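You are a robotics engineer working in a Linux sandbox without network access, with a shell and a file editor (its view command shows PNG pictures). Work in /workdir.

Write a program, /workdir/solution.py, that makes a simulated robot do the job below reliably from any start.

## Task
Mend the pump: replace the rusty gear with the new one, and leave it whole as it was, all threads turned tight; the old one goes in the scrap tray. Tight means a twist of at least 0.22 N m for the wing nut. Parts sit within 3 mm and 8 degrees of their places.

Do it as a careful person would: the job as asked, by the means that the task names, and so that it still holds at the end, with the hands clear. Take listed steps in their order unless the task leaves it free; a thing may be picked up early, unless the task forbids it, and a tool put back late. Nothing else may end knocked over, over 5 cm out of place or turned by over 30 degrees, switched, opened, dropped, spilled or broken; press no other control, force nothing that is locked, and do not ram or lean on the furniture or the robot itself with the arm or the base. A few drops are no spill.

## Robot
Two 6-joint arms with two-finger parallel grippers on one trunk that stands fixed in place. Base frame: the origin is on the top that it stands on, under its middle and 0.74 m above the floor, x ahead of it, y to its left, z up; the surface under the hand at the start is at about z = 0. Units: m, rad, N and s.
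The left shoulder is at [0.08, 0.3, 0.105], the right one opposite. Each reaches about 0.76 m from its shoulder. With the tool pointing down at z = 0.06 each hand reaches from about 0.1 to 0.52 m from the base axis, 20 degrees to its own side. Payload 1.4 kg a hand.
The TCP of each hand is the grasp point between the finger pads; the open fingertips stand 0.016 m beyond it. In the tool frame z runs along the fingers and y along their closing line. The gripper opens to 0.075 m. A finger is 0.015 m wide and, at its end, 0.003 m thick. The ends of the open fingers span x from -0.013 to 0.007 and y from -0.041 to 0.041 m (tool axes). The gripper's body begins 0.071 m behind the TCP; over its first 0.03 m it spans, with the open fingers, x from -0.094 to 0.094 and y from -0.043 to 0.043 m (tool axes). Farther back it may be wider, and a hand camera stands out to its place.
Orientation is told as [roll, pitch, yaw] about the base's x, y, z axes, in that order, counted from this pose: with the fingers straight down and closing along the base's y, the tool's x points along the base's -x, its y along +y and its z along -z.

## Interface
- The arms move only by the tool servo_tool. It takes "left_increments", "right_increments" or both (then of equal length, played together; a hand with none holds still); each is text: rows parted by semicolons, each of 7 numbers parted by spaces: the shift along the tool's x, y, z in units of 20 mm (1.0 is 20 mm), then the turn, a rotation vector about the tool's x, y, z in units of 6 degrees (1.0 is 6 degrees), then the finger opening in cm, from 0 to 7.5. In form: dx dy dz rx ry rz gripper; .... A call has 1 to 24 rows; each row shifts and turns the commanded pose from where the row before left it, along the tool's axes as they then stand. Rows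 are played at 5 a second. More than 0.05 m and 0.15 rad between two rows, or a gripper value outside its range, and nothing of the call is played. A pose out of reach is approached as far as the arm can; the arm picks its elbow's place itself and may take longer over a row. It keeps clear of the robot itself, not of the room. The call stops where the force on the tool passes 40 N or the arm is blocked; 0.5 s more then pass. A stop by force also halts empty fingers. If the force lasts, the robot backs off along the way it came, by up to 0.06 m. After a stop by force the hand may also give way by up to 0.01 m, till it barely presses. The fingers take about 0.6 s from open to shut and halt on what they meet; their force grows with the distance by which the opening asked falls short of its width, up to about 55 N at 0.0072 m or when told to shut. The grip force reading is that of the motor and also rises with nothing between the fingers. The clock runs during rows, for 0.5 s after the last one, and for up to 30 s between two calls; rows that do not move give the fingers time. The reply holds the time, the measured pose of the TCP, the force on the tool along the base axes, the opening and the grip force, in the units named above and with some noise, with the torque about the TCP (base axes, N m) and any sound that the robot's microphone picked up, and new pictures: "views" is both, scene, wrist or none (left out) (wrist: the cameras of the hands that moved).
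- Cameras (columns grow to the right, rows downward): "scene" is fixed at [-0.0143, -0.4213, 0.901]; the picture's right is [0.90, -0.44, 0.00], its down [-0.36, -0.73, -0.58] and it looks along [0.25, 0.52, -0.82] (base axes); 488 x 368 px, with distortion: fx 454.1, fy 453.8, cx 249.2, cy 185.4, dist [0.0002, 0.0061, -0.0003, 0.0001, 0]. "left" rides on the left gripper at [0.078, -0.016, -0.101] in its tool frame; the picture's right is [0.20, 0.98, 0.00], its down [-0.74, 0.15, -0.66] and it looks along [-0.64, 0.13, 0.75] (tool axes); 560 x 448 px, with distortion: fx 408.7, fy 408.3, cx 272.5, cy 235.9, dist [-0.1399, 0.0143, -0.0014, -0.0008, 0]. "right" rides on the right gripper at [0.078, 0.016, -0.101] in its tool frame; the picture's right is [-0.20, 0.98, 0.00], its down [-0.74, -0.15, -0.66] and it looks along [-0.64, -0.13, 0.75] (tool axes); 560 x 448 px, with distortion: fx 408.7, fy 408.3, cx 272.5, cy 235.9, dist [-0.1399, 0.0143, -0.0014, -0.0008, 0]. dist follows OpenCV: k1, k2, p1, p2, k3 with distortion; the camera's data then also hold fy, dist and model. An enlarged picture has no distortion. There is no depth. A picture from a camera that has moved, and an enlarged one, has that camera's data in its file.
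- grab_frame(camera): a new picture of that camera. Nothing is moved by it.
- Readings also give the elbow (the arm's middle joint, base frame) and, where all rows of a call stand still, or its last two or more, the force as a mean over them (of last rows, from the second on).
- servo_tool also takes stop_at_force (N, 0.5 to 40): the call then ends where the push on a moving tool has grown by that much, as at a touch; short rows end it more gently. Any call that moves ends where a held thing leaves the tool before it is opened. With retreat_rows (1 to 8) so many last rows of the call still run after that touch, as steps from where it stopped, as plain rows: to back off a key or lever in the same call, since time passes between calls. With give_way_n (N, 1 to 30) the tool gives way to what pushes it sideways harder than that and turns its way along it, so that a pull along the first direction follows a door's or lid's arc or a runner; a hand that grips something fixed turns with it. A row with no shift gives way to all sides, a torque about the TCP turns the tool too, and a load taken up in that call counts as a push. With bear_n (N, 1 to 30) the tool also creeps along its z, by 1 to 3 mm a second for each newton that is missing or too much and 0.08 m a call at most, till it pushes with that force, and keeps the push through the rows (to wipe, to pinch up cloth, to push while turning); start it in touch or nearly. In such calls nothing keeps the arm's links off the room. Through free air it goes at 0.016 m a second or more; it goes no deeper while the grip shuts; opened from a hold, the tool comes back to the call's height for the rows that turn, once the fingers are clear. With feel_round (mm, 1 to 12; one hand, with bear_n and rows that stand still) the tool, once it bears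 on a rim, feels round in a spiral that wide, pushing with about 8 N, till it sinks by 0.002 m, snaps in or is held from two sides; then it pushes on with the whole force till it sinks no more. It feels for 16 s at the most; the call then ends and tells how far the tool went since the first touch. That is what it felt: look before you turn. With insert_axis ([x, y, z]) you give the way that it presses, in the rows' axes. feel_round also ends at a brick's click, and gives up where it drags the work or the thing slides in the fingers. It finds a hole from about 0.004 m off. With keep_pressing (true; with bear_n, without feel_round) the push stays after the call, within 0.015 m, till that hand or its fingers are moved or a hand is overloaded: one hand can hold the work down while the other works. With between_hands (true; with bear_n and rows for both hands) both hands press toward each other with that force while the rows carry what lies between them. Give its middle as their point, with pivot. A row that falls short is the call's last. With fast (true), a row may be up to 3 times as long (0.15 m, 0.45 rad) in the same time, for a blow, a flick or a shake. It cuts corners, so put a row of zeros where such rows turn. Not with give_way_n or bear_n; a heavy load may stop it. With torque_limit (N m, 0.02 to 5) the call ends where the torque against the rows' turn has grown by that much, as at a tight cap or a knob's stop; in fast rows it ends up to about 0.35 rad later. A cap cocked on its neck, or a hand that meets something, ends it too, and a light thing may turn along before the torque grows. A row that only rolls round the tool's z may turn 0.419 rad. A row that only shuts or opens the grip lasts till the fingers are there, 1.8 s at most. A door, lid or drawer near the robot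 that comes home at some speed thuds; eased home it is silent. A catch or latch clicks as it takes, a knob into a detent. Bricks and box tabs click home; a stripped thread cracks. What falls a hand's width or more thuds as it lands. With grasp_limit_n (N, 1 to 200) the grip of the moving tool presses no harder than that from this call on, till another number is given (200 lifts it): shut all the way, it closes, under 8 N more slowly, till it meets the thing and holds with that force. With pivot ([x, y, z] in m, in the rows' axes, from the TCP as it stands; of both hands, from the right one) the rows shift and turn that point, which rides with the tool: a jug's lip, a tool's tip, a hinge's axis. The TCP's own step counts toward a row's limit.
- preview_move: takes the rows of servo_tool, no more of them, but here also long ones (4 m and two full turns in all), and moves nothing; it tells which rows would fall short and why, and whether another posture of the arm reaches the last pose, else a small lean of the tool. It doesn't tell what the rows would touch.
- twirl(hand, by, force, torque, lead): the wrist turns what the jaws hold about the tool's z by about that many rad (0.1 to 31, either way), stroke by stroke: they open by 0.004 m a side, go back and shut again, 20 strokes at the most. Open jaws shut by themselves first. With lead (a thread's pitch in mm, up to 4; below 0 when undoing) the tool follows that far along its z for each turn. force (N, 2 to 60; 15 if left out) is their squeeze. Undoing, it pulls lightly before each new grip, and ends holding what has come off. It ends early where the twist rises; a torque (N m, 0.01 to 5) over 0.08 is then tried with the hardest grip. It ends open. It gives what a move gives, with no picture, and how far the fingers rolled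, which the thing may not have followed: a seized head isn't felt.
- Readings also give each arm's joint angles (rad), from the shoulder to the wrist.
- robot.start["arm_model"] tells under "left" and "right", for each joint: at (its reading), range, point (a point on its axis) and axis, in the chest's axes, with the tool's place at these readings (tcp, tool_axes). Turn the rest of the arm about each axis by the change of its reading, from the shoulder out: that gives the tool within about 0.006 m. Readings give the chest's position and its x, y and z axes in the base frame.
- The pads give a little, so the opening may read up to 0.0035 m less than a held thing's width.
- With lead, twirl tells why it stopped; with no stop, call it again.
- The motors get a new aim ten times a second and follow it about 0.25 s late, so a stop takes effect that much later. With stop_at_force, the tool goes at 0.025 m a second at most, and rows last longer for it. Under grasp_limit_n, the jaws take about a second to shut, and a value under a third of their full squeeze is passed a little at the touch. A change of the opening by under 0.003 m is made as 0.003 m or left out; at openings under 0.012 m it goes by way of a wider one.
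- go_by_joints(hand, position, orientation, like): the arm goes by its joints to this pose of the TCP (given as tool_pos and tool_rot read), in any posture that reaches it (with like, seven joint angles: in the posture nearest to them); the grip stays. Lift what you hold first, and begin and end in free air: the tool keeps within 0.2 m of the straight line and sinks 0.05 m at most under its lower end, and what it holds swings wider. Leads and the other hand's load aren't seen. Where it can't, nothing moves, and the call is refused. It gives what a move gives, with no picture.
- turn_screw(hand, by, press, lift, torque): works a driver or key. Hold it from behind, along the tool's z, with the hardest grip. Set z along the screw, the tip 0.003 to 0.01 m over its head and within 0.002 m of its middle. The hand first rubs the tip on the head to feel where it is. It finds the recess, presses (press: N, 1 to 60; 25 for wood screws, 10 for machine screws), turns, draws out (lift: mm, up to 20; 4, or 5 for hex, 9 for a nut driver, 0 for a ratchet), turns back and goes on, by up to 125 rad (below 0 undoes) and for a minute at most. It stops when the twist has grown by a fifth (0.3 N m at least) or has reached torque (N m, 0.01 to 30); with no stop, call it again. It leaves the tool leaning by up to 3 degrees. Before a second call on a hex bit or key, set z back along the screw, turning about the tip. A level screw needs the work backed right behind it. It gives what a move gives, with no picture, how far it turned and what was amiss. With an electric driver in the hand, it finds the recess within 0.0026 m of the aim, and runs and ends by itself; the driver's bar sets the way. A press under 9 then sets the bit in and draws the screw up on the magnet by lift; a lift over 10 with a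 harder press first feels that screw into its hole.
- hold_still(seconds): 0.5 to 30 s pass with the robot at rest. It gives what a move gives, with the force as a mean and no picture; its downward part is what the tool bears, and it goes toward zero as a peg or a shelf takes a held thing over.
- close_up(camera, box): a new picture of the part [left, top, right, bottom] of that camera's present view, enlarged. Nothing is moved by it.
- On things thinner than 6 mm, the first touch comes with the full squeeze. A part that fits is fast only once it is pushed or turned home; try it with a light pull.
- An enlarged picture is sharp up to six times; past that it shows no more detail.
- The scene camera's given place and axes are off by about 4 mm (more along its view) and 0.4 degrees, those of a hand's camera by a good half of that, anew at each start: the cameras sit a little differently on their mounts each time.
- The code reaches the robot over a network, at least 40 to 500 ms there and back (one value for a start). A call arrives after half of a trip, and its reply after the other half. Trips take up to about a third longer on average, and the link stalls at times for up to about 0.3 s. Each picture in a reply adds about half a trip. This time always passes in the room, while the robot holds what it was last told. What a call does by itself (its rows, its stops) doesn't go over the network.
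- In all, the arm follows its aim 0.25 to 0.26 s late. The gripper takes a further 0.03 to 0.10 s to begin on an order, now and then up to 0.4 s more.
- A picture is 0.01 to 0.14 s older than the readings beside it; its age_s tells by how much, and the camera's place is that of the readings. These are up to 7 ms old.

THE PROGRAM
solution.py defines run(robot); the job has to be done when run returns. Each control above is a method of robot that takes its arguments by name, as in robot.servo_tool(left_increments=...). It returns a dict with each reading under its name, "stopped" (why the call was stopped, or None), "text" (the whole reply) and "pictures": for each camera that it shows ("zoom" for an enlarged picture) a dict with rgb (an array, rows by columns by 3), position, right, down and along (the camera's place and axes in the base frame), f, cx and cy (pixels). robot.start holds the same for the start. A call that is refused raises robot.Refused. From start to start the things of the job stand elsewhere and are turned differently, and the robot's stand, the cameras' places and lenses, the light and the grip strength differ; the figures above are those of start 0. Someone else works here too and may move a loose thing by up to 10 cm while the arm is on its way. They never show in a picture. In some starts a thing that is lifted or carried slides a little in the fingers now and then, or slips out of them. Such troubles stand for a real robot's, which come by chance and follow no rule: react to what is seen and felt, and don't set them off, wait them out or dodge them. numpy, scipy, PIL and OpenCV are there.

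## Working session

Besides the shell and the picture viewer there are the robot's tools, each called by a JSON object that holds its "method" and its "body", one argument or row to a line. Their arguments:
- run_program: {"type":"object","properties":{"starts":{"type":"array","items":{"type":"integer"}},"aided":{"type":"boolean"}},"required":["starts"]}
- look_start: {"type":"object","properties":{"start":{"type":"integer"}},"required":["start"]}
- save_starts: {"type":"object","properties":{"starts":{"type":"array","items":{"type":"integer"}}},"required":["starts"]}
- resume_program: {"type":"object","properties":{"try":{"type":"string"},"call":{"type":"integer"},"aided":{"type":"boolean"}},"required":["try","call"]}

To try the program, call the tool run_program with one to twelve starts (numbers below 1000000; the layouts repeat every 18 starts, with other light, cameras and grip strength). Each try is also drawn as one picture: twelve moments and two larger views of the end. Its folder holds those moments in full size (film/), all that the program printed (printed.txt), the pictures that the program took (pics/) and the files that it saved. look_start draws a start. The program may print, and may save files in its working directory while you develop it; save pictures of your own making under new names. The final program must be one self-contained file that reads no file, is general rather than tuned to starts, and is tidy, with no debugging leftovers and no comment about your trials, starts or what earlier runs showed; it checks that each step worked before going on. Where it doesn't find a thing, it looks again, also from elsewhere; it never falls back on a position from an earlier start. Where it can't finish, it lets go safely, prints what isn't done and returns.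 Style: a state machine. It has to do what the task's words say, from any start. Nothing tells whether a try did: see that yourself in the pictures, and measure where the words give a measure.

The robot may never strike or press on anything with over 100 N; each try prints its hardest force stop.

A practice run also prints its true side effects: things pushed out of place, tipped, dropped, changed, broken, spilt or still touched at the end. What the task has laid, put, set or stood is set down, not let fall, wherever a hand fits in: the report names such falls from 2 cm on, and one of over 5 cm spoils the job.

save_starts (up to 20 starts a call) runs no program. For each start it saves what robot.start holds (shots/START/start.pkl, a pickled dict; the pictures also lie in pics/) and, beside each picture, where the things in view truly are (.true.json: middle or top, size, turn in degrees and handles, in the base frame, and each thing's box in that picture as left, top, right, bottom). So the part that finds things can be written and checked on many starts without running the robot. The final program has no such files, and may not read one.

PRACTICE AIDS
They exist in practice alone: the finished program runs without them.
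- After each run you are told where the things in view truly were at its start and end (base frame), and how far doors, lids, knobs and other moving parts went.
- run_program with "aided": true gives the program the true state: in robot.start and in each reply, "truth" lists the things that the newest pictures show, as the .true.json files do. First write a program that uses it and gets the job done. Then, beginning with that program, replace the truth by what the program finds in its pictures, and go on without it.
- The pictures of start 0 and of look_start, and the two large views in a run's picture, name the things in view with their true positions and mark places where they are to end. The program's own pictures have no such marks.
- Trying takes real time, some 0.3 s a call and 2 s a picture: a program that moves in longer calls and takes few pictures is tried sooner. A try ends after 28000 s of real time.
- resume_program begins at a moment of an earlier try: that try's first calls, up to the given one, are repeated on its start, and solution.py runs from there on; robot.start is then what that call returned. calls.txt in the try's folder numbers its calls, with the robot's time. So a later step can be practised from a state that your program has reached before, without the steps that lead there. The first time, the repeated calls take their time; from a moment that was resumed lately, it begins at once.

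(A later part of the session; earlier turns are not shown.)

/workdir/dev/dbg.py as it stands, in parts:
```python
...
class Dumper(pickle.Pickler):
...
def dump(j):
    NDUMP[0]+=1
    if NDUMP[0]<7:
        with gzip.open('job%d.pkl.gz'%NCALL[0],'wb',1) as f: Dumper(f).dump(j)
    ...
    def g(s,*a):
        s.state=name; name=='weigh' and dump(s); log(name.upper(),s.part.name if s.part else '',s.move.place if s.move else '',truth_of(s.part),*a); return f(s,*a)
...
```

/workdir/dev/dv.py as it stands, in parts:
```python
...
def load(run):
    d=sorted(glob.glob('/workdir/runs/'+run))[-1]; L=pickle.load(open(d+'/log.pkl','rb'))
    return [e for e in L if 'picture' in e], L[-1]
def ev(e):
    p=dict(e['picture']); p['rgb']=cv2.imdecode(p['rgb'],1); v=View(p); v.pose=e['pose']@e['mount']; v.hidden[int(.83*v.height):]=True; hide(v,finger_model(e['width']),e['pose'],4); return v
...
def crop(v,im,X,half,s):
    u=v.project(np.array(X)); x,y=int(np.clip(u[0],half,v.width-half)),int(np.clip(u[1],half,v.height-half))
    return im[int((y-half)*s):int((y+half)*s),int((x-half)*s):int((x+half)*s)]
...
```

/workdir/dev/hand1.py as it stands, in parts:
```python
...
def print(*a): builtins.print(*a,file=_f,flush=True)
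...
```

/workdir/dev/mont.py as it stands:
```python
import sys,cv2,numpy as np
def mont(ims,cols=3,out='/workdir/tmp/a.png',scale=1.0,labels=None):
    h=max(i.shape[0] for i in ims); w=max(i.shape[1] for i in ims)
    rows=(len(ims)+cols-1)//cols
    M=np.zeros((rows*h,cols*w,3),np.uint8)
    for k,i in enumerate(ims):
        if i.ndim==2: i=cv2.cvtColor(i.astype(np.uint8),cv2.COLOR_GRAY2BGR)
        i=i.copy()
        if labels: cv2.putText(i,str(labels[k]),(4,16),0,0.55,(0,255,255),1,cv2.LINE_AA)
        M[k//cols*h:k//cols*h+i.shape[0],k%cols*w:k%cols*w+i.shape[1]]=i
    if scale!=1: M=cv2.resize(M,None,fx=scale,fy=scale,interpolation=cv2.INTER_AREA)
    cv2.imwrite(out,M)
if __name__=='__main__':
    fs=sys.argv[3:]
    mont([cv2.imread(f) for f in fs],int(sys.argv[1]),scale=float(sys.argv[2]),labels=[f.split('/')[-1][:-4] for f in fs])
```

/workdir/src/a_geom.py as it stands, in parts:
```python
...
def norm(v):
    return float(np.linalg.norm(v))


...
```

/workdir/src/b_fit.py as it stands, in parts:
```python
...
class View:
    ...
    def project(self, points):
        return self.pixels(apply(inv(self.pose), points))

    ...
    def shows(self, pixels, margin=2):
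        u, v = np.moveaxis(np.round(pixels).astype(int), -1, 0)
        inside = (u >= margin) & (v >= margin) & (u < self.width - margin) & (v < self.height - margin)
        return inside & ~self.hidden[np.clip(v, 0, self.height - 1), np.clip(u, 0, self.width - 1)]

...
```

{"method": "run_program", "body": {
  "starts": [100,101,102,103,104,105,106,107,108,109,111,112],
  "aided": true
}}

```text
start 100: the program ran to its end; ended at 583 s after 188 calls; force stops 0; side effects: gp worn was dropped, not set down; picture: runs/017_start100/film.png
truly, at the start (base frame, m): drive gear middle [0.34, 0.185, 0.058], turned -90.0 degrees; new gear middle [0.175, 0.214, 0.033], turned 41.0 degrees; wear plate middle [0.34, 0.17, 0.059], turned -90.0 degrees; pump cover middle [0.34, 0.17, 0.077], turned -90.0 degrees; thick washer middle [0.34, 0.232, 0.089], turned -90.0 degrees; thick washer middle [0.34, 0.108, 0.089], turned -90.0 degrees; wing nut middle [0.34, 0.232, 0.104], turned -90.0 degrees; wing nut middle [0.34, 0.108, 0.104], turned -90.0 degrees; scrap tray middle [0.383, -0.095, 0.018], turned -96.0 degrees; pump leaflet middle [0.613, 0.163, 0.133], turned -96.0 degrees; gear block middle [0.26, -0.095, 0.013], turned -90.0 degrees; wiper roll middle [0.64, 0.67, 0.095], turned -90.0 degrees
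truly, at the end (base frame, m): drive gear middle [0.34, 0.185, 0.058], turned -88.0 degrees; new gear middle [0.12, 0.222, 0.018], turned 160.0 degrees; wear plate middle [0.253, 0.114, 0.004], turned -75.0 degrees; pump cover middle [0.139, 0.163, 0.014], turned -139.0 degrees; thick washer middle [0.13, 0.364, 0.011], turned -111.0 degrees; thick washer middle [0.28, 0.001, 0.004], turned 136.0 degrees; wing nut middle [0.166, 0.272, 0.007], turned -11.0 degrees; wing nut middle [0.155, 0.12, 0.007], turned 26.0 degrees; rusty gear middle [0.193, 0.14, 0.018], turned -18.0 degrees; scrap top [0.383, -0.095, 0.004], turned -96.0 degrees; gear block middle [0.26, -0.095, 0.013], turned -90.0 degrees; scrap tray middle [0.383, -0.095, 0.018], turned -96.0 degrees
new gear: the new gear is not where it was
new gear: no hand can move it
new gear: no hand can move it
new gear: no hand can move it
new gear: no hand can move it
new gear: no hand can move it
new gear: no hand can move it
new gear: no hand can move it
new gear: no hand can move it

start 101: the program ran to its end; ended at 727 s after 211 calls; force stops 0; side effects: gp idler on the floor; gp worn was dropped, not set down; picture: runs/017_start101/film.png
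truly, at the start (base frame, m): new gear middle [0.202, -0.006, 0.033], turned 131.0 degrees; wear plate middle [0.34, 0.07, 0.059], turned -90.0 degrees; pump cover middle [0.34, 0.07, 0.077], turned -90.0 degrees; thick washer middle [0.34, 0.132, 0.089], turned -90.0 degrees; thick washer middle [0.34, 0.008, 0.089], turned -90.0 degrees; wing nut middle [0.34, 0.132, 0.104], turned -90.0 degrees; wing nut middle [0.34, 0.008, 0.104], turned -90.0 degrees; scrap top [0.379, -0.235, 0.004], turned -100.0 degrees; scrap tray middle [0.379, -0.235, 0.018], turned -100.0 degrees; gear block middle [0.26, -0.195, 0.013], turned -90.0 degrees; pump leaflet middle [0.568, -0.015, 0.133], turned -90.0 degrees; wiper roll middle [0.64, 0.57, 0.095], turned -90.0 degrees
truly, at the end (base frame, m): drive gear middle [0.34, 0.085, 0.058], turned -90.0 degrees; wear plate middle [0.217, 0.109, 0.031], turned -94.0 degrees; pump cover middle [0.209, 0.086, 0.014], turned -96.0 degrees; thick washer middle [0.284, 0.13, 0.004], turned -89.0 degrees; thick washer middle [0.164, 0.054, 0.004], turned -100.0 degrees; wing nut middle [0.391, 0.153, 0.009], turned 63.0 degrees; wing nut middle [0.2, -0.064, 0.01], turned -135.0 degrees; rusty gear middle [0.393, 0.177, 0.021], turned -26.0 degrees; scrap top [0.379, -0.235, 0.004], turned -100.0 degrees; gear block middle [0.26, -0.195, 0.013], turned -90.0 degrees; scrap tray middle [0.379, -0.235, 0.018], turned -100.0 degrees
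new gear: the new gear is not where it was
new gear: no hand can move it
new gear: no hand can move it
new gear: no hand can move it
new gear: no hand can move it
new gear: no hand can move it
new gear: no hand can move it
new gear: no hand can move it
new gear: no hand can move it

start 102: the program ran to its end; ended at 641 s after 207 calls; force stops 0; side effects: none; picture: runs/017_start102/film.png
truly, at the start (base frame, m): drive gear middle [0.34, 0.035, 0.058], turned -90.0 degrees; new gear middle [0.37, -0.225, 0.033], turned 119.0 degrees; wear plate middle [0.34, 0.02, 0.059], turned -90.0 degrees; pump cover middle [0.34, 0.02, 0.077], turned -90.0 degrees; thick washer middle [0.34, 0.082, 0.089], turned -90.0 degrees; thick washer middle [0.34, -0.042, 0.089], turned -90.0 degrees; wing nut middle [0.34, 0.082, 0.104], turned -90.0 degrees; wing nut middle [0.34, -0.042, 0.104], turned -90.0 degrees; scrap top [0.165, 0.014, 0.004], turned 122.0 degrees; gear block middle [0.26, -0.245, 0.013], turned -90.0 degrees; pump leaflet middle [0.55, 0.137, 0.133], turned -82.0 degrees; wiper roll middle [0.64, 0.52, 0.095], turned -90.0 degrees; scrap tray middle [0.165, 0.014, 0.018], turned 122.0 degrees
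truly, at the end (base frame, m): drive gear middle [0.34, 0.036, 0.058], turned -90.0 degrees; new gear middle [0.258, -0.002, 0.02], turned -74.0 degrees; wear plate middle [0.218, -0.098, 0.01], turned -136.0 degrees; pump cover middle [0.211, 0.042, 0.014], turned -104.0 degrees; thick washer middle [0.279, 0.082, 0.004], turned -125.0 degrees; thick washer middle [0.219, -0.075, 0.004], turned 111.0 degrees; wing nut middle [0.317, 0.119, 0.02], turned -56.0 degrees; wing nut middle [0.277, -0.101, 0.007], turned -139.0 degrees; rusty gear middle [0.336, 0.002, 0.066], turned -32.0 degrees; scrap top [0.105, -0.013, 0.004], turned 90.0 degrees; scrap tray middle [0.105, -0.013, 0.018], turned 90.0 degrees; gear block middle [0.26, -0.245, 0.013], turned -90.0 degrees; pump leaflet middle [0.55, 0.137, 0.133], turned -82.0 degrees
wear plate: it slipped out of the fingers
new gear: it is not seen between the fingers

start 103: the program ran to its end; ended at 696 s after 219 calls; force stops 0; side effects: gp collar1 on the floor; picture: runs/017_start103/film.png
truly, at the start (base frame, m): drive gear middle [0.336, 0.067, 0.058], turned -135.0 degrees; new gear middle [0.429, 0.023, 0.033], turned -29.0 degrees; wear plate middle [0.325, 0.057, 0.059], turned -135.0 degrees; pump cover middle [0.325, 0.057, 0.077], turned -135.0 degrees; thick washer middle [0.369, 0.1, 0.089], turned -135.0 degrees; thick washer middle [0.281, 0.013, 0.089], turned -135.0 degrees; wing nut middle [0.369, 0.1, 0.104], turned -135.0 degrees; wing nut middle [0.281, 0.013, 0.104], turned -135.0 degrees; scrap top [0.256, -0.12, 0.004], turned -4.0 degrees; scrap tray middle [0.256, -0.12, 0.018], turned -4.0 degrees; pump leaflet middle [0.534, -0.145, 0.133], turned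 -135.0 degrees; gear block middle [0.081, -0.074, 0.013], turned -135.0 degrees
truly, at the end (base frame, m): drive gear middle [0.336, 0.067, 0.058], turned -134.0 degrees; new gear middle [0.142, 0.091, 0.018], turned -116.0 degrees; wear plate middle [0.291, 0.105, 0.025], turned -132.0 degrees; pump cover middle [0.278, 0.171, 0.028], turned -116.0 degrees; thick washer middle [0.37, 0.18, 0.004], turned -60.0 degrees; wing nut middle [0.427, 0.138, 0.008], turned -10.0 degrees; wing nut middle [0.253, 0.179, 0.007], turned -108.0 degrees; rusty gear middle [0.315, 0.043, 0.061], turned -162.0 degrees; scrap top [0.256, -0.12, 0.004], turned -4.0 degrees; scrap tray middle [0.256, -0.12, 0.018], turned -4.0 degrees; gear block middle [0.081, -0.074, 0.013], turned -135.0 degrees; pump leaflet middle [0.534, -0.145, 0.133], turned -135.0 degrees

start 104: the program ran to its end; ended at 595 s after 205 calls; force stops 0; side effects: gp worn was dropped, not set down; picture: runs/017_start104/film.png
truly, at the start (base frame, m): drive gear middle [0.29, 0.085, 0.058], turned -90.0 degrees; new gear middle [0.297, -0.082, 0.033], turned 160.0 degrees; wear plate middle [0.29, 0.07, 0.059], turned -90.0 degrees; pump cover middle [0.29, 0.07, 0.077], turned -90.0 degrees; thick washer middle [0.29, 0.132, 0.089], turned -90.0 degrees; thick washer middle [0.29, 0.008, 0.089], turned -90.0 degrees; wing nut middle [0.29, 0.132, 0.104], turned -90.0 degrees; wing nut middle [0.29, 0.008, 0.104], turned -90.0 degrees; scrap top [0.353, -0.206, 0.004], turned -92.0 degrees; pump leaflet middle [0.482, 0.18, 0.133], turned -88.0 degrees; scrap tray middle [0.353, -0.206, 0.018], turned -92.0 degrees; gear block middle [0.21, -0.195, 0.013], turned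 -90.0 degrees; wiper roll middle [0.59, 0.57, 0.095], turned -90.0 degrees
truly, at the end (base frame, m): drive gear middle [0.29, 0.085, 0.058], turned -92.0 degrees; new gear middle [0.015, 0.118, 0.018], turned -4.0 degrees; wear plate middle [0.214, 0.086, 0.004], turned -91.0 degrees; pump cover middle [0.157, 0.048, 0.017], turned -81.0 degrees; thick washer middle [0.085, 0.132, 0.004], turned -17.0 degrees; thick washer middle [0.296, -0.023, 0.014], turned -80.0 degrees; wing nut middle [0.091, -0.001, 0.008], turned -4.0 degrees; rusty gear middle [0.229, -0.025, 0.018], turned -123.0 degrees; scrap top [0.353, -0.206, 0.004], turned -92.0 degrees; pump leaflet middle [0.482, 0.18, 0.133], turned -88.0 degrees; gear block middle [0.21, -0.195, 0.013], turned -90.0 degrees; scrap tray middle [0.353, -0.206, 0.018], turned -92.0 degrees

start 105: the program ran to its end; ended at 599 s after 204 calls; force stops 0; side effects: gp collar0 on the floor; gp worn was dropped, not set down; picture: runs/017_start105/film.png
truly, at the start (base frame, m): drive gear middle [0.34, 0.135, 0.058], turned -90.0 degrees; new gear middle [0.093, 0.064, 0.033], turned 132.0 degrees; wear plate middle [0.34, 0.12, 0.059], turned -90.0 degrees; pump cover middle [0.34, 0.12, 0.077], turned -90.0 degrees; thick washer middle [0.34, 0.182, 0.089], turned -90.0 degrees; thick washer middle [0.34, 0.058, 0.089], turned -90.0 degrees; wing nut middle [0.34, 0.182, 0.104], turned -90.0 degrees; wing nut middle [0.34, 0.058, 0.104], turned -90.0 degrees; scrap top [0.441, -0.138, 0.004], turned -111.0 degrees; pump leaflet middle [0.558, 0.209, 0.133], turned -103.0 degrees; scrap tray middle [0.441, -0.138, 0.018], turned -111.0 degrees; gear block middle [0.26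, -0.145, 0.013], turned -90.0 degrees; wiper roll middle [0.64, 0.62, 0.095], turned -90.0 degrees
truly, at the end (base frame, m): drive gear middle [0.34, 0.135, 0.058], turned -90.0 degrees; new gear middle [0.349, 0.082, 0.088], turned 163.0 degrees; wear plate middle [0.262, 0.106, 0.009], turned -81.0 degrees; pump cover middle [0.191, 0.154, 0.014], turned -88.0 degrees; thick washer middle [0.344, -0.067, 0.004], turned -92.0 degrees; wing nut middle [0.093, 0.159, 0.01], turned 0.0 degrees; rusty gear middle [0.419, 0.215, 0.018], turned -128.0 degrees; pump leaflet middle [0.565, 0.209, 0.133], turned -102.0 degrees; gear block middle [0.26, -0.145, 0.013], turned -90.0 degrees; scrap tray middle [0.441, -0.138, 0.018], turned -111.0 degrees

start 106: the program ran to its end; ended at 606 s after 195 calls; force stops 0; side effects: none; picture: runs/017_start106/film.png
truly, at the start (base frame, m): drive gear middle [0.34, 0.135, 0.058], turned -90.0 degrees; new gear middle [0.105, 0.079, 0.033], turned 86.0 degrees; wear plate middle [0.34, 0.12, 0.059], turned -90.0 degrees; pump cover middle [0.34, 0.12, 0.077], turned -90.0 degrees; thick washer middle [0.34, 0.182, 0.089], turned -90.0 degrees; thick washer middle [0.34, 0.058, 0.089], turned -90.0 degrees; wing nut middle [0.34, 0.182, 0.104], turned -90.0 degrees; wing nut middle [0.34, 0.058, 0.104], turned -90.0 degrees; scrap top [0.438, -0.13, 0.004], turned -79.0 degrees; pump leaflet middle [0.543, 0.232, 0.133], turned -97.0 degrees; scrap tray middle [0.438, -0.13, 0.018], turned -79.0 degrees; gear block middle [0.26, -0.145, 0.013], turned -90.0 degrees; wiper roll middle [0.64, 0.62, 0.095], turned -90.0 degrees
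truly, at the end (base frame, m): drive gear middle [0.34, 0.135, 0.058], turned -94.0 degrees; new gear middle [0.337, 0.106, 0.061], turned -155.0 degrees; wear plate middle [0.264, 0.12, 0.01], turned -99.0 degrees; pump cover middle [0.213, 0.18, 0.014], turned -105.0 degrees; thick washer middle [0.033, 0.079, 0.004], turned 152.0 degrees; thick washer middle [0.347, 0.027, 0.014], turned -91.0 degrees; wing nut middle [0.413, 0.15, 0.007], turned 34.0 degrees; wing nut middle [0.168, 0.055, 0.01], turned -35.0 degrees; rusty gear middle [0.212, -0.069, 0.018], turned -47.0 degrees; scrap top [0.438, -0.13, 0.004], turned -79.0 degrees; pump leaflet middle [0.543, 0.232, 0.133], turned -97.0 degrees; gear block middle [0.26, -0.146, 0.013], turned -90.0 degrees; scrap tray middle [0.438, -0.13, 0.018], turned -79.0 degrees

start 107: the program ran to its end; ended at 626 s after 201 calls; force stops 0; side effects: none; picture: runs/017_start107/film.png
truly, at the start (base frame, m): drive gear middle [0.29, 0.085, 0.058], turned -90.0 degrees; new gear middle [0.385, -0.01, 0.033], turned 82.0 degrees; wear plate middle [0.29, 0.07, 0.059], turned -90.0 degrees; pump cover middle [0.29, 0.07, 0.077], turned -90.0 degrees; thick washer middle [0.29, 0.132, 0.089], turned -90.0 degrees; thick washer middle [0.29, 0.008, 0.089], turned -90.0 degrees; wing nut middle [0.29, 0.132, 0.104], turned -90.0 degrees; wing nut middle [0.29, 0.008, 0.104], turned -90.0 degrees; scrap top [0.344, -0.18, 0.004], turned -111.0 degrees; scrap tray middle [0.344, -0.18, 0.018], turned -111.0 degrees; gear block middle [0.21, -0.195, 0.013], turned -90.0 degrees; pump leaflet middle [0.586, -0.018, 0.133], turned -92.0 degrees; wiper roll middle [0.59, 0.57, 0.095],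 turned -90.0 degrees
truly, at the end (base frame, m): drive gear middle [0.29, 0.086, 0.058], turned -91.0 degrees; new gear middle [0.234, 0.033, 0.033], turned 106.0 degrees; wear plate middle [0.14, 0.076, 0.024], turned -149.0 degrees; pump cover middle [0.161, 0.032, 0.016], turned -112.0 degrees; thick washer middle [0.097, 0.14, 0.004], turned -122.0 degrees; thick washer middle [0.299, -0.026, 0.021], turned 0.0 degrees; wing nut middle [0.253, -0.185, 0.013], turned -150.0 degrees; rusty gear middle [0.308, 0.02, 0.073], turned 37.0 degrees; scrap top [0.345, -0.18, 0.004], turned -111.0 degrees; gear block middle [0.21, -0.195, 0.013], turned -90.0 degrees; scrap tray middle [0.345, -0.18, 0.018], turned -111.0 degrees; pump leaflet middle [0.586, -0.018, 0.133], turned -92.0 degrees

start 108: the program ran to its end; ended at 643 s after 188 calls; force stops 0; side effects: none; picture: runs/017_start108/film.png
truly, at the start (base frame, m): drive gear middle [0.24, 0.135, 0.058], turned -90.0 degrees; new gear middle [0.066, -0.141, 0.033], turned -76.0 degrees; wear plate middle [0.24, 0.12, 0.059], turned -90.0 degrees; pump cover middle [0.24, 0.12, 0.077], turned -90.0 degrees; thick washer middle [0.24, 0.182, 0.089], turned -90.0 degrees; thick washer middle [0.24, 0.058, 0.089], turned -90.0 degrees; wing nut middle [0.24, 0.182, 0.104], turned -90.0 degrees; wing nut middle [0.24, 0.058, 0.104], turned -90.0 degrees; scrap top [0.377, -0.161, 0.004], turned -117.0 degrees; pump leaflet middle [0.447, 0.208, 0.133], turned -81.0 degrees; scrap tray middle [0.377, -0.161, 0.018], turned -117.0 degrees; gear block middle [0.16, -0.145, 0.013], turned -90.0 degrees; wiper roll middle [0.54, 0.62, 0.095], turned -90.0 degrees
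truly, at the end (base frame, m): drive gear middle [0.24, 0.135, 0.058], turned -90.0 degrees; new gear middle [0.339, 0.212, 0.021], turned -154.0 degrees; wear plate middle [0.141, 0.164, 0.004], turned -87.0 degrees; pump cover middle [0.056, 0.103, 0.014], turned -73.0 degrees; thick washer middle [0.103, 0.254, 0.011], turned -94.0 degrees; wing nut middle [0.253, -0.03, 0.008], turned -84.0 degrees; rusty gear middle [0.221, 0.075, 0.088], turned -65.0 degrees; scrap top [0.377, -0.161, 0.004], turned -117.0 degrees; gear block middle [0.16, -0.145, 0.013], turned -90.0 degrees; pump leaflet middle [0.45, 0.208, 0.133], turned -80.0 degrees; scrap tray middle [0.377, -0.161, 0.018], turned -117.0 degrees

start 109: the program ran to its end; ended at 705 s after 246 calls; force stops 0; side effects: gp worn was dropped, not set down; picture: runs/017_start109/film.png
truly, at the start (base frame, m): drive gear middle [0.34, 0.135, 0.058], turned -90.0 degrees; new gear middle [0.252, 0.019, 0.033], turned 174.0 degrees; wear plate middle [0.34, 0.12, 0.059], turned -90.0 degrees; pump cover middle [0.34, 0.12, 0.077], turned -90.0 degrees; thick washer middle [0.34, 0.182, 0.089], turned -90.0 degrees; thick washer middle [0.34, 0.058, 0.089], turned -90.0 degrees; wing nut middle [0.34, 0.182, 0.104], turned -90.0 degrees; wing nut middle [0.34, 0.058, 0.104], turned -90.0 degrees; scrap top [0.41, -0.156, 0.004], turned -93.0 degrees; scrap tray middle [0.41, -0.156, 0.018], turned -93.0 degrees; gear block middle [0.26, -0.145, 0.013], turned -90.0 degrees; pump leaflet middle [0.64, 0.008, 0.133], turned -88.0 degrees; wiper roll middle [0.64, 0.62, 0.095], turned -90.0 degrees
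truly, at the end (base frame, m): drive gear middle [0.34, 0.135, 0.058], turned -90.0 degrees; new gear middle [0.288, 0.047, 0.026], turned -171.0 degrees; wear plate middle [0.224, 0.18, 0.004], turned -100.0 degrees; pump cover middle [0.26, 0.029, 0.028], turned -84.0 degrees; thick washer middle [0.062, 0.054, 0.004], turned -3.0 degrees; wing nut middle [0.115, 0.25, 0.008], turned 133.0 degrees; wing nut middle [0.204, -0.039, 0.007], turned -52.0 degrees; rusty gear middle [0.507, -0.036, 0.018], turned 71.0 degrees; gear block middle [0.26, -0.145, 0.013], turned -90.0 degrees; pump leaflet middle [0.64, 0.008, 0.133], turned -88.0 degrees; scrap tray middle [0.41, -0.156, 0.018], turned -93.0 degrees
new gear: the new gear is not where it was

start 111: the program ran to its end; ended at 568 s after 166 calls; force stops 0; side effects: none; picture: runs/017_start111/film.png
truly, at the start (base frame, m): drive gear middle [0.34, 0.135, 0.058], turned -90.0 degrees; new gear middle [0.186, 0.187, 0.033], turned 130.0 degrees; wear plate middle [0.34, 0.12, 0.059], turned -90.0 degrees; pump cover middle [0.34, 0.12, 0.077], turned -90.0 degrees; thick washer middle [0.34, 0.182, 0.089], turned -90.0 degrees; thick washer middle [0.34, 0.058, 0.089], turned -90.0 degrees; wing nut middle [0.34, 0.182, 0.104], turned -90.0 degrees; wing nut middle [0.34, 0.058, 0.104], turned -90.0 degrees; scrap top [0.421, -0.149, 0.004], turned -63.0 degrees; pump leaflet middle [0.552, 0.201, 0.133], turned -100.0 degrees; scrap tray middle [0.421, -0.149, 0.018], turned -63.0 degrees; gear block middle [0.26, -0.145, 0.013], turned -90.0 degrees; wiper roll middle [0.64, 0.62, 0.095], turned -90.0 degrees
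truly, at the end (base frame, m): drive gear middle [0.34, 0.135, 0.058], turned -90.0 degrees; new gear middle [0.186, 0.187, 0.033], turned 130.0 degrees; wear plate middle [0.396, 0.075, 0.026], turned -90.0 degrees; pump cover middle [0.442, 0.147, 0.015], turned -88.0 degrees; wing nut middle [0.226, 0.15, 0.01], turned -7.0 degrees; wing nut middle [0.178, 0.059, 0.01], turned 13.0 degrees; rusty gear middle [0.34, 0.105, 0.05], turned -72.0 degrees; gear block middle [0.26, -0.145, 0.013], turned -90.0 degrees; scrap tray middle [0.421, -0.149, 0.018], turned -63.0 degrees; pump leaflet middle [0.581, 0.197, 0.133], turned -96.0 degrees
rusty gear: no hand can move it
rusty gear: no hand can move it
rusty gear: no hand can move it
rusty gear: no hand can move it
rusty gear: no hand can move it
rusty gear: no hand can move it
rusty gear: no hand can move it
rusty gear: no hand can move it
rusty gear: no hand can move it

start 112: the program ran to its end; ended at 622 s after 189 calls; force stops 0; side effects: gp idler on the floor; gp worn was dropped, not set down; picture: runs/017_start112/film.png
truly, at the start (base frame, m): drive gear middle [0.34, 0.185, 0.058], turned -90.0 degrees; new gear middle [0.161, 0.139, 0.033], turned 154.0 degrees; wear plate middle [0.34, 0.17, 0.059], turned -90.0 degrees; pump cover middle [0.34, 0.17, 0.077], turned -90.0 degrees; thick washer middle [0.34, 0.232, 0.089], turned -90.0 degrees; thick washer middle [0.34, 0.108, 0.089], turned -90.0 degrees; wing nut middle [0.34, 0.232, 0.104], turned -90.0 degrees; wing nut middle [0.34, 0.108, 0.104], turned -90.0 degrees; scrap top [0.404, -0.135, 0.004], turned -84.0 degrees; pump leaflet middle [0.576, 0.283, 0.133], turned -108.0 degrees; scrap tray middle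 [0.404, -0.135, 0.018], turned -84.0 degrees; gear block middle [0.26, -0.095, 0.013], turned -90.0 degrees; wiper roll middle [0.64, 0.67, 0.095], turned -90.0 degrees
truly, at the end (base frame, m): drive gear middle [0.34, 0.185, 0.058], turned -90.0 degrees; wear plate middle [0.418, 0.123, 0.004], turned -92.0 degrees; pump cover middle [0.247, 0.119, 0.015], turned -97.0 degrees; thick washer middle [0.282, 0.182, 0.004], turned 151.0 degrees; thick washer middle [0.276, 0.09, 0.004], turned -111.0 degrees; wing nut middle [0.519, 0.055, 0.007], turned 43.0 degrees; rusty gear middle [0.113, 0.27, 0.018], turned 178.0 degrees; scrap top [0.404, -0.135, 0.004], turned -84.0 degrees; gear block middle [0.26, -0.095, 0.013], turned -90.0 degrees; pump leaflet middle [0.595, 0.291, 0.133], turned -105.0 degrees; scrap tray middle [0.404, -0.135, 0.018], turned -84.0 degrees
```

```bash
cd /workdir; cat runs/017_*/log.txt | grep DROP | sed 's/DROP //; s/\.[0-9]\b//g; s/ yaw.*//' | sort | awk '{printf "%s; ", $0} END {print ""}' | sed 's/wing nut/N/g; s/washer/W/g; s/wear plate/P/g; s/cover/C/g; s/rusty gear/R/g; s/new gear/G/g; s/from //g; s/ tilt / t/g; s/ to / > /g'
```

```text
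C [-16 -0 121] > [-25 98 15] t172; C [-4 -27 116] > [8 -200 14] t0; C [-40 -39 127] > [0 -139 36] t160; C [-57 -10 112] > [-59 -126 14] t180; C [-9 -35 114] > [-9 -123 14] t180; C [1 -18 116] > [-47 -108 28] t90; C [12 -2 115] > [-29 -130 14] t180; C [12 -24 118] > [-21 -129 14] t180; C [17 -24 119] > [21 -129 17] t173; C [38 -17 114] > [51 -92 15] t174; C [49 -8 120] > [41 -104 14] t180; C [57 -10 115] > [91 -75 28] t90; G [-5 -5 109] > [73 -52 26] t96; G [29 -56 92] > [105 -153 18] t90; G [31 7 108] > [38 9 88] t0; G [33 -43 108] > [22 -82 20] t68; G [36 -3 102] > [14 -3 61] t90; G [40 -54 79] > [37 -56 33] t0; G [51 -24 109] > [866 -378 -722] t90; G [59 35 74] > [-92 99 21] t59; G [62 -37 106] > [-48 -275 18] t114; R [-2 -5 112] > [95 -61 18] t90; R [10 -10 101] > [17 2 61] t90; R [19 -14 88] > [-95 79 18] t90; R [19 -17 109] > [50 18 73] t90; R [23 -18 97] > [-107 53 21] t62; R [23 -9 98] > [17 -5 65] t38; R [30 -17 86] > [189 -128 18] t90; R [41 -20 99] > [45 -19 88] t0; R [5 -41 100] > [30 -147 18] t90; R [59 31 95] > [156 167 18] t90; R unseen; W [-38 13 118] > [-41 14 89] t0; W [-40 -6 120] > [-41 -6 89] t0; W [-43 -11 126] > [-45 -11 89] t0; W [-43 -6 122] > [-43 -6 89] t0; W [-50 -42 122] > [-55 -40 14] t0; W [-52 20 118] > [-54 21 89] t0; W [-53 4 123] > [-47 12 89] t180; W [-55 -11 124] > [-62 -205 4] t0; W [-55 -5 118] > [-39 -17 89] t0; W [-55 -6 113] > [-39 -21 89] t180; W [-60 -37 125] > [-62 -109 4] t180; W [-62 -13 120] > [-62 -73 4] t0; W [42 -9 124] > [42 -8 89] t0; W [50 -16 124] > [50 -14 89] t0; W [52 -1 118] > [29 4 93] t160; W [58 -10 119] > [56 -24 89] t0; W [59 -20 125] > [58 -21 89] t0; W [60 -13 116] > [62 -15 89] t0; W [69 -23 123] > [126 -34 11] t90; W [70 -8 122] > [169 -60 4] t0; W [77 1 113] > [187 4 4] t0; W [77 11 123] > [96 9 21] t90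; W [90 6 125] > [93 7 14] t0; W [94 5 115] > [93 6 14] t0; P [-1 -44 118] > [0 -41 60] t1; P [-18 -32 117] > [-16 -76 4] t0; P [-2 -20 116] > [-39 -123 31] t180; P [-25 -16 124] > [-44 -99 4] t180; P [-40 -20 124] > [-60 -116 4] t180; P [-9 -7 119] > [0 -75 10] t172; P [2 -19 115] > [14 -78 9] t8; P [20 3 126] > [45 56 26] t56; P [34 -19 127] > [-6 -150 24] t163; P [34 18 113] > [47 78 4] t0; P [46 -14 113] > [56 -87 4] t180; N [-29 -23 113] > [-29 -23 96] t0; N [-41 -25 123] > [-30 -114 10] t0; N [-49 -5 117] > [71 -199 8] t90; N [-53 -30 121] > [-102 -174 7] t118; N [-54 -12 117] > [-118 -201 7] t118; N [-57 3 128] > [-30 73 7] t118; N [-58 6 125] > [-129 14 8] t90; N [-69 -23 121] > [-70 -22 96] t0; N [-70 -2 120] > [-147 -107 10] t0; N [-70 -29 120] > [-86 51 9] t86; N [-72 -18 120] > [-102 -140 7] t118; N [-99 -26 127] > [-99 -23 20] t0; N [27 -28 113] > [61 -162 10] t0; N [45 -18 112] > [44 -18 96] t3; N [50 -43 119] > [72 -67 8] t90; N [57 -27 118] > [56 -27 96] t0; N [58 -7 119] > [65 -172 10] t0; N [60 -46 115] > [117 -70 7] t118; N [64 -13 115] > [134 -140 10] t0; N [64 -40 127] > [-41 -112 7] t118; N [70 -0 124] > [115 179 7] t118; N [74 -20 126] > [255 -37 13] t35; N [80 -43 124] > [81 -77 8] t90; N [92 -16 117] > [150 13 8] t90; 
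```

```bash
cd /workdir && cat > tmp/dr0.py <<'EOF'
exec(open('/workdir/dev/dv.py').read())
def drops():
    out=[]
    for d in sorted(glob.glob('/workdir/runs/017_*')):
        E,_=load(d.split('/')[-1]); g={}
        for e in E:
            if 'drop' in e and 'last' in e: g.setdefault(e['part'],[]).append(e)
        out+=[(d[-3:],k,es) for k,es in g.items()]
    return out
if __name__=='__main__':
    D=drops(); pickle.dump(D,open('tmp/drops.pkl','wb')); ims=[]
    want=[(6,118),(7,118),(6,90),(7,90),(7,90),(4,90),(5,90),(3,180),(3,180),(3,90),(2,56),(0,38),(1,68),(0,62),(1,90)]; used=set()
    for p,t in want:
        for i,(r,k,es) in enumerate(D):
            if k==p and es[0]['drop'][1]==t and i not in used:
                X=es[0]['drop'][0]; vs=[ev(e) for e in es]; v=min(vs,key=lambda v:norm(v.project(X)-(280,150)))
                if not v.shows(v.project(X),25): continue
                h=130 if p in(2,3) else 45 if p>3 else 70
                ims.append(cv2.resize(crop(v,v.rgb[:,:,::-1],X,h,1),(280,280),interpolation=cv2.INTER_CUBIC)); used.add(i); break
    ims+=[ims[0]*0]*(-len(ims)%5)
    cv2.imwrite('tmp/a.png',np.vstack([np.hstack(ims[i:i+5]) for i in range(0,len(ims),5)])); print(len(D))
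EOF
python3 tmp/dr0.py
```

```text
90
```

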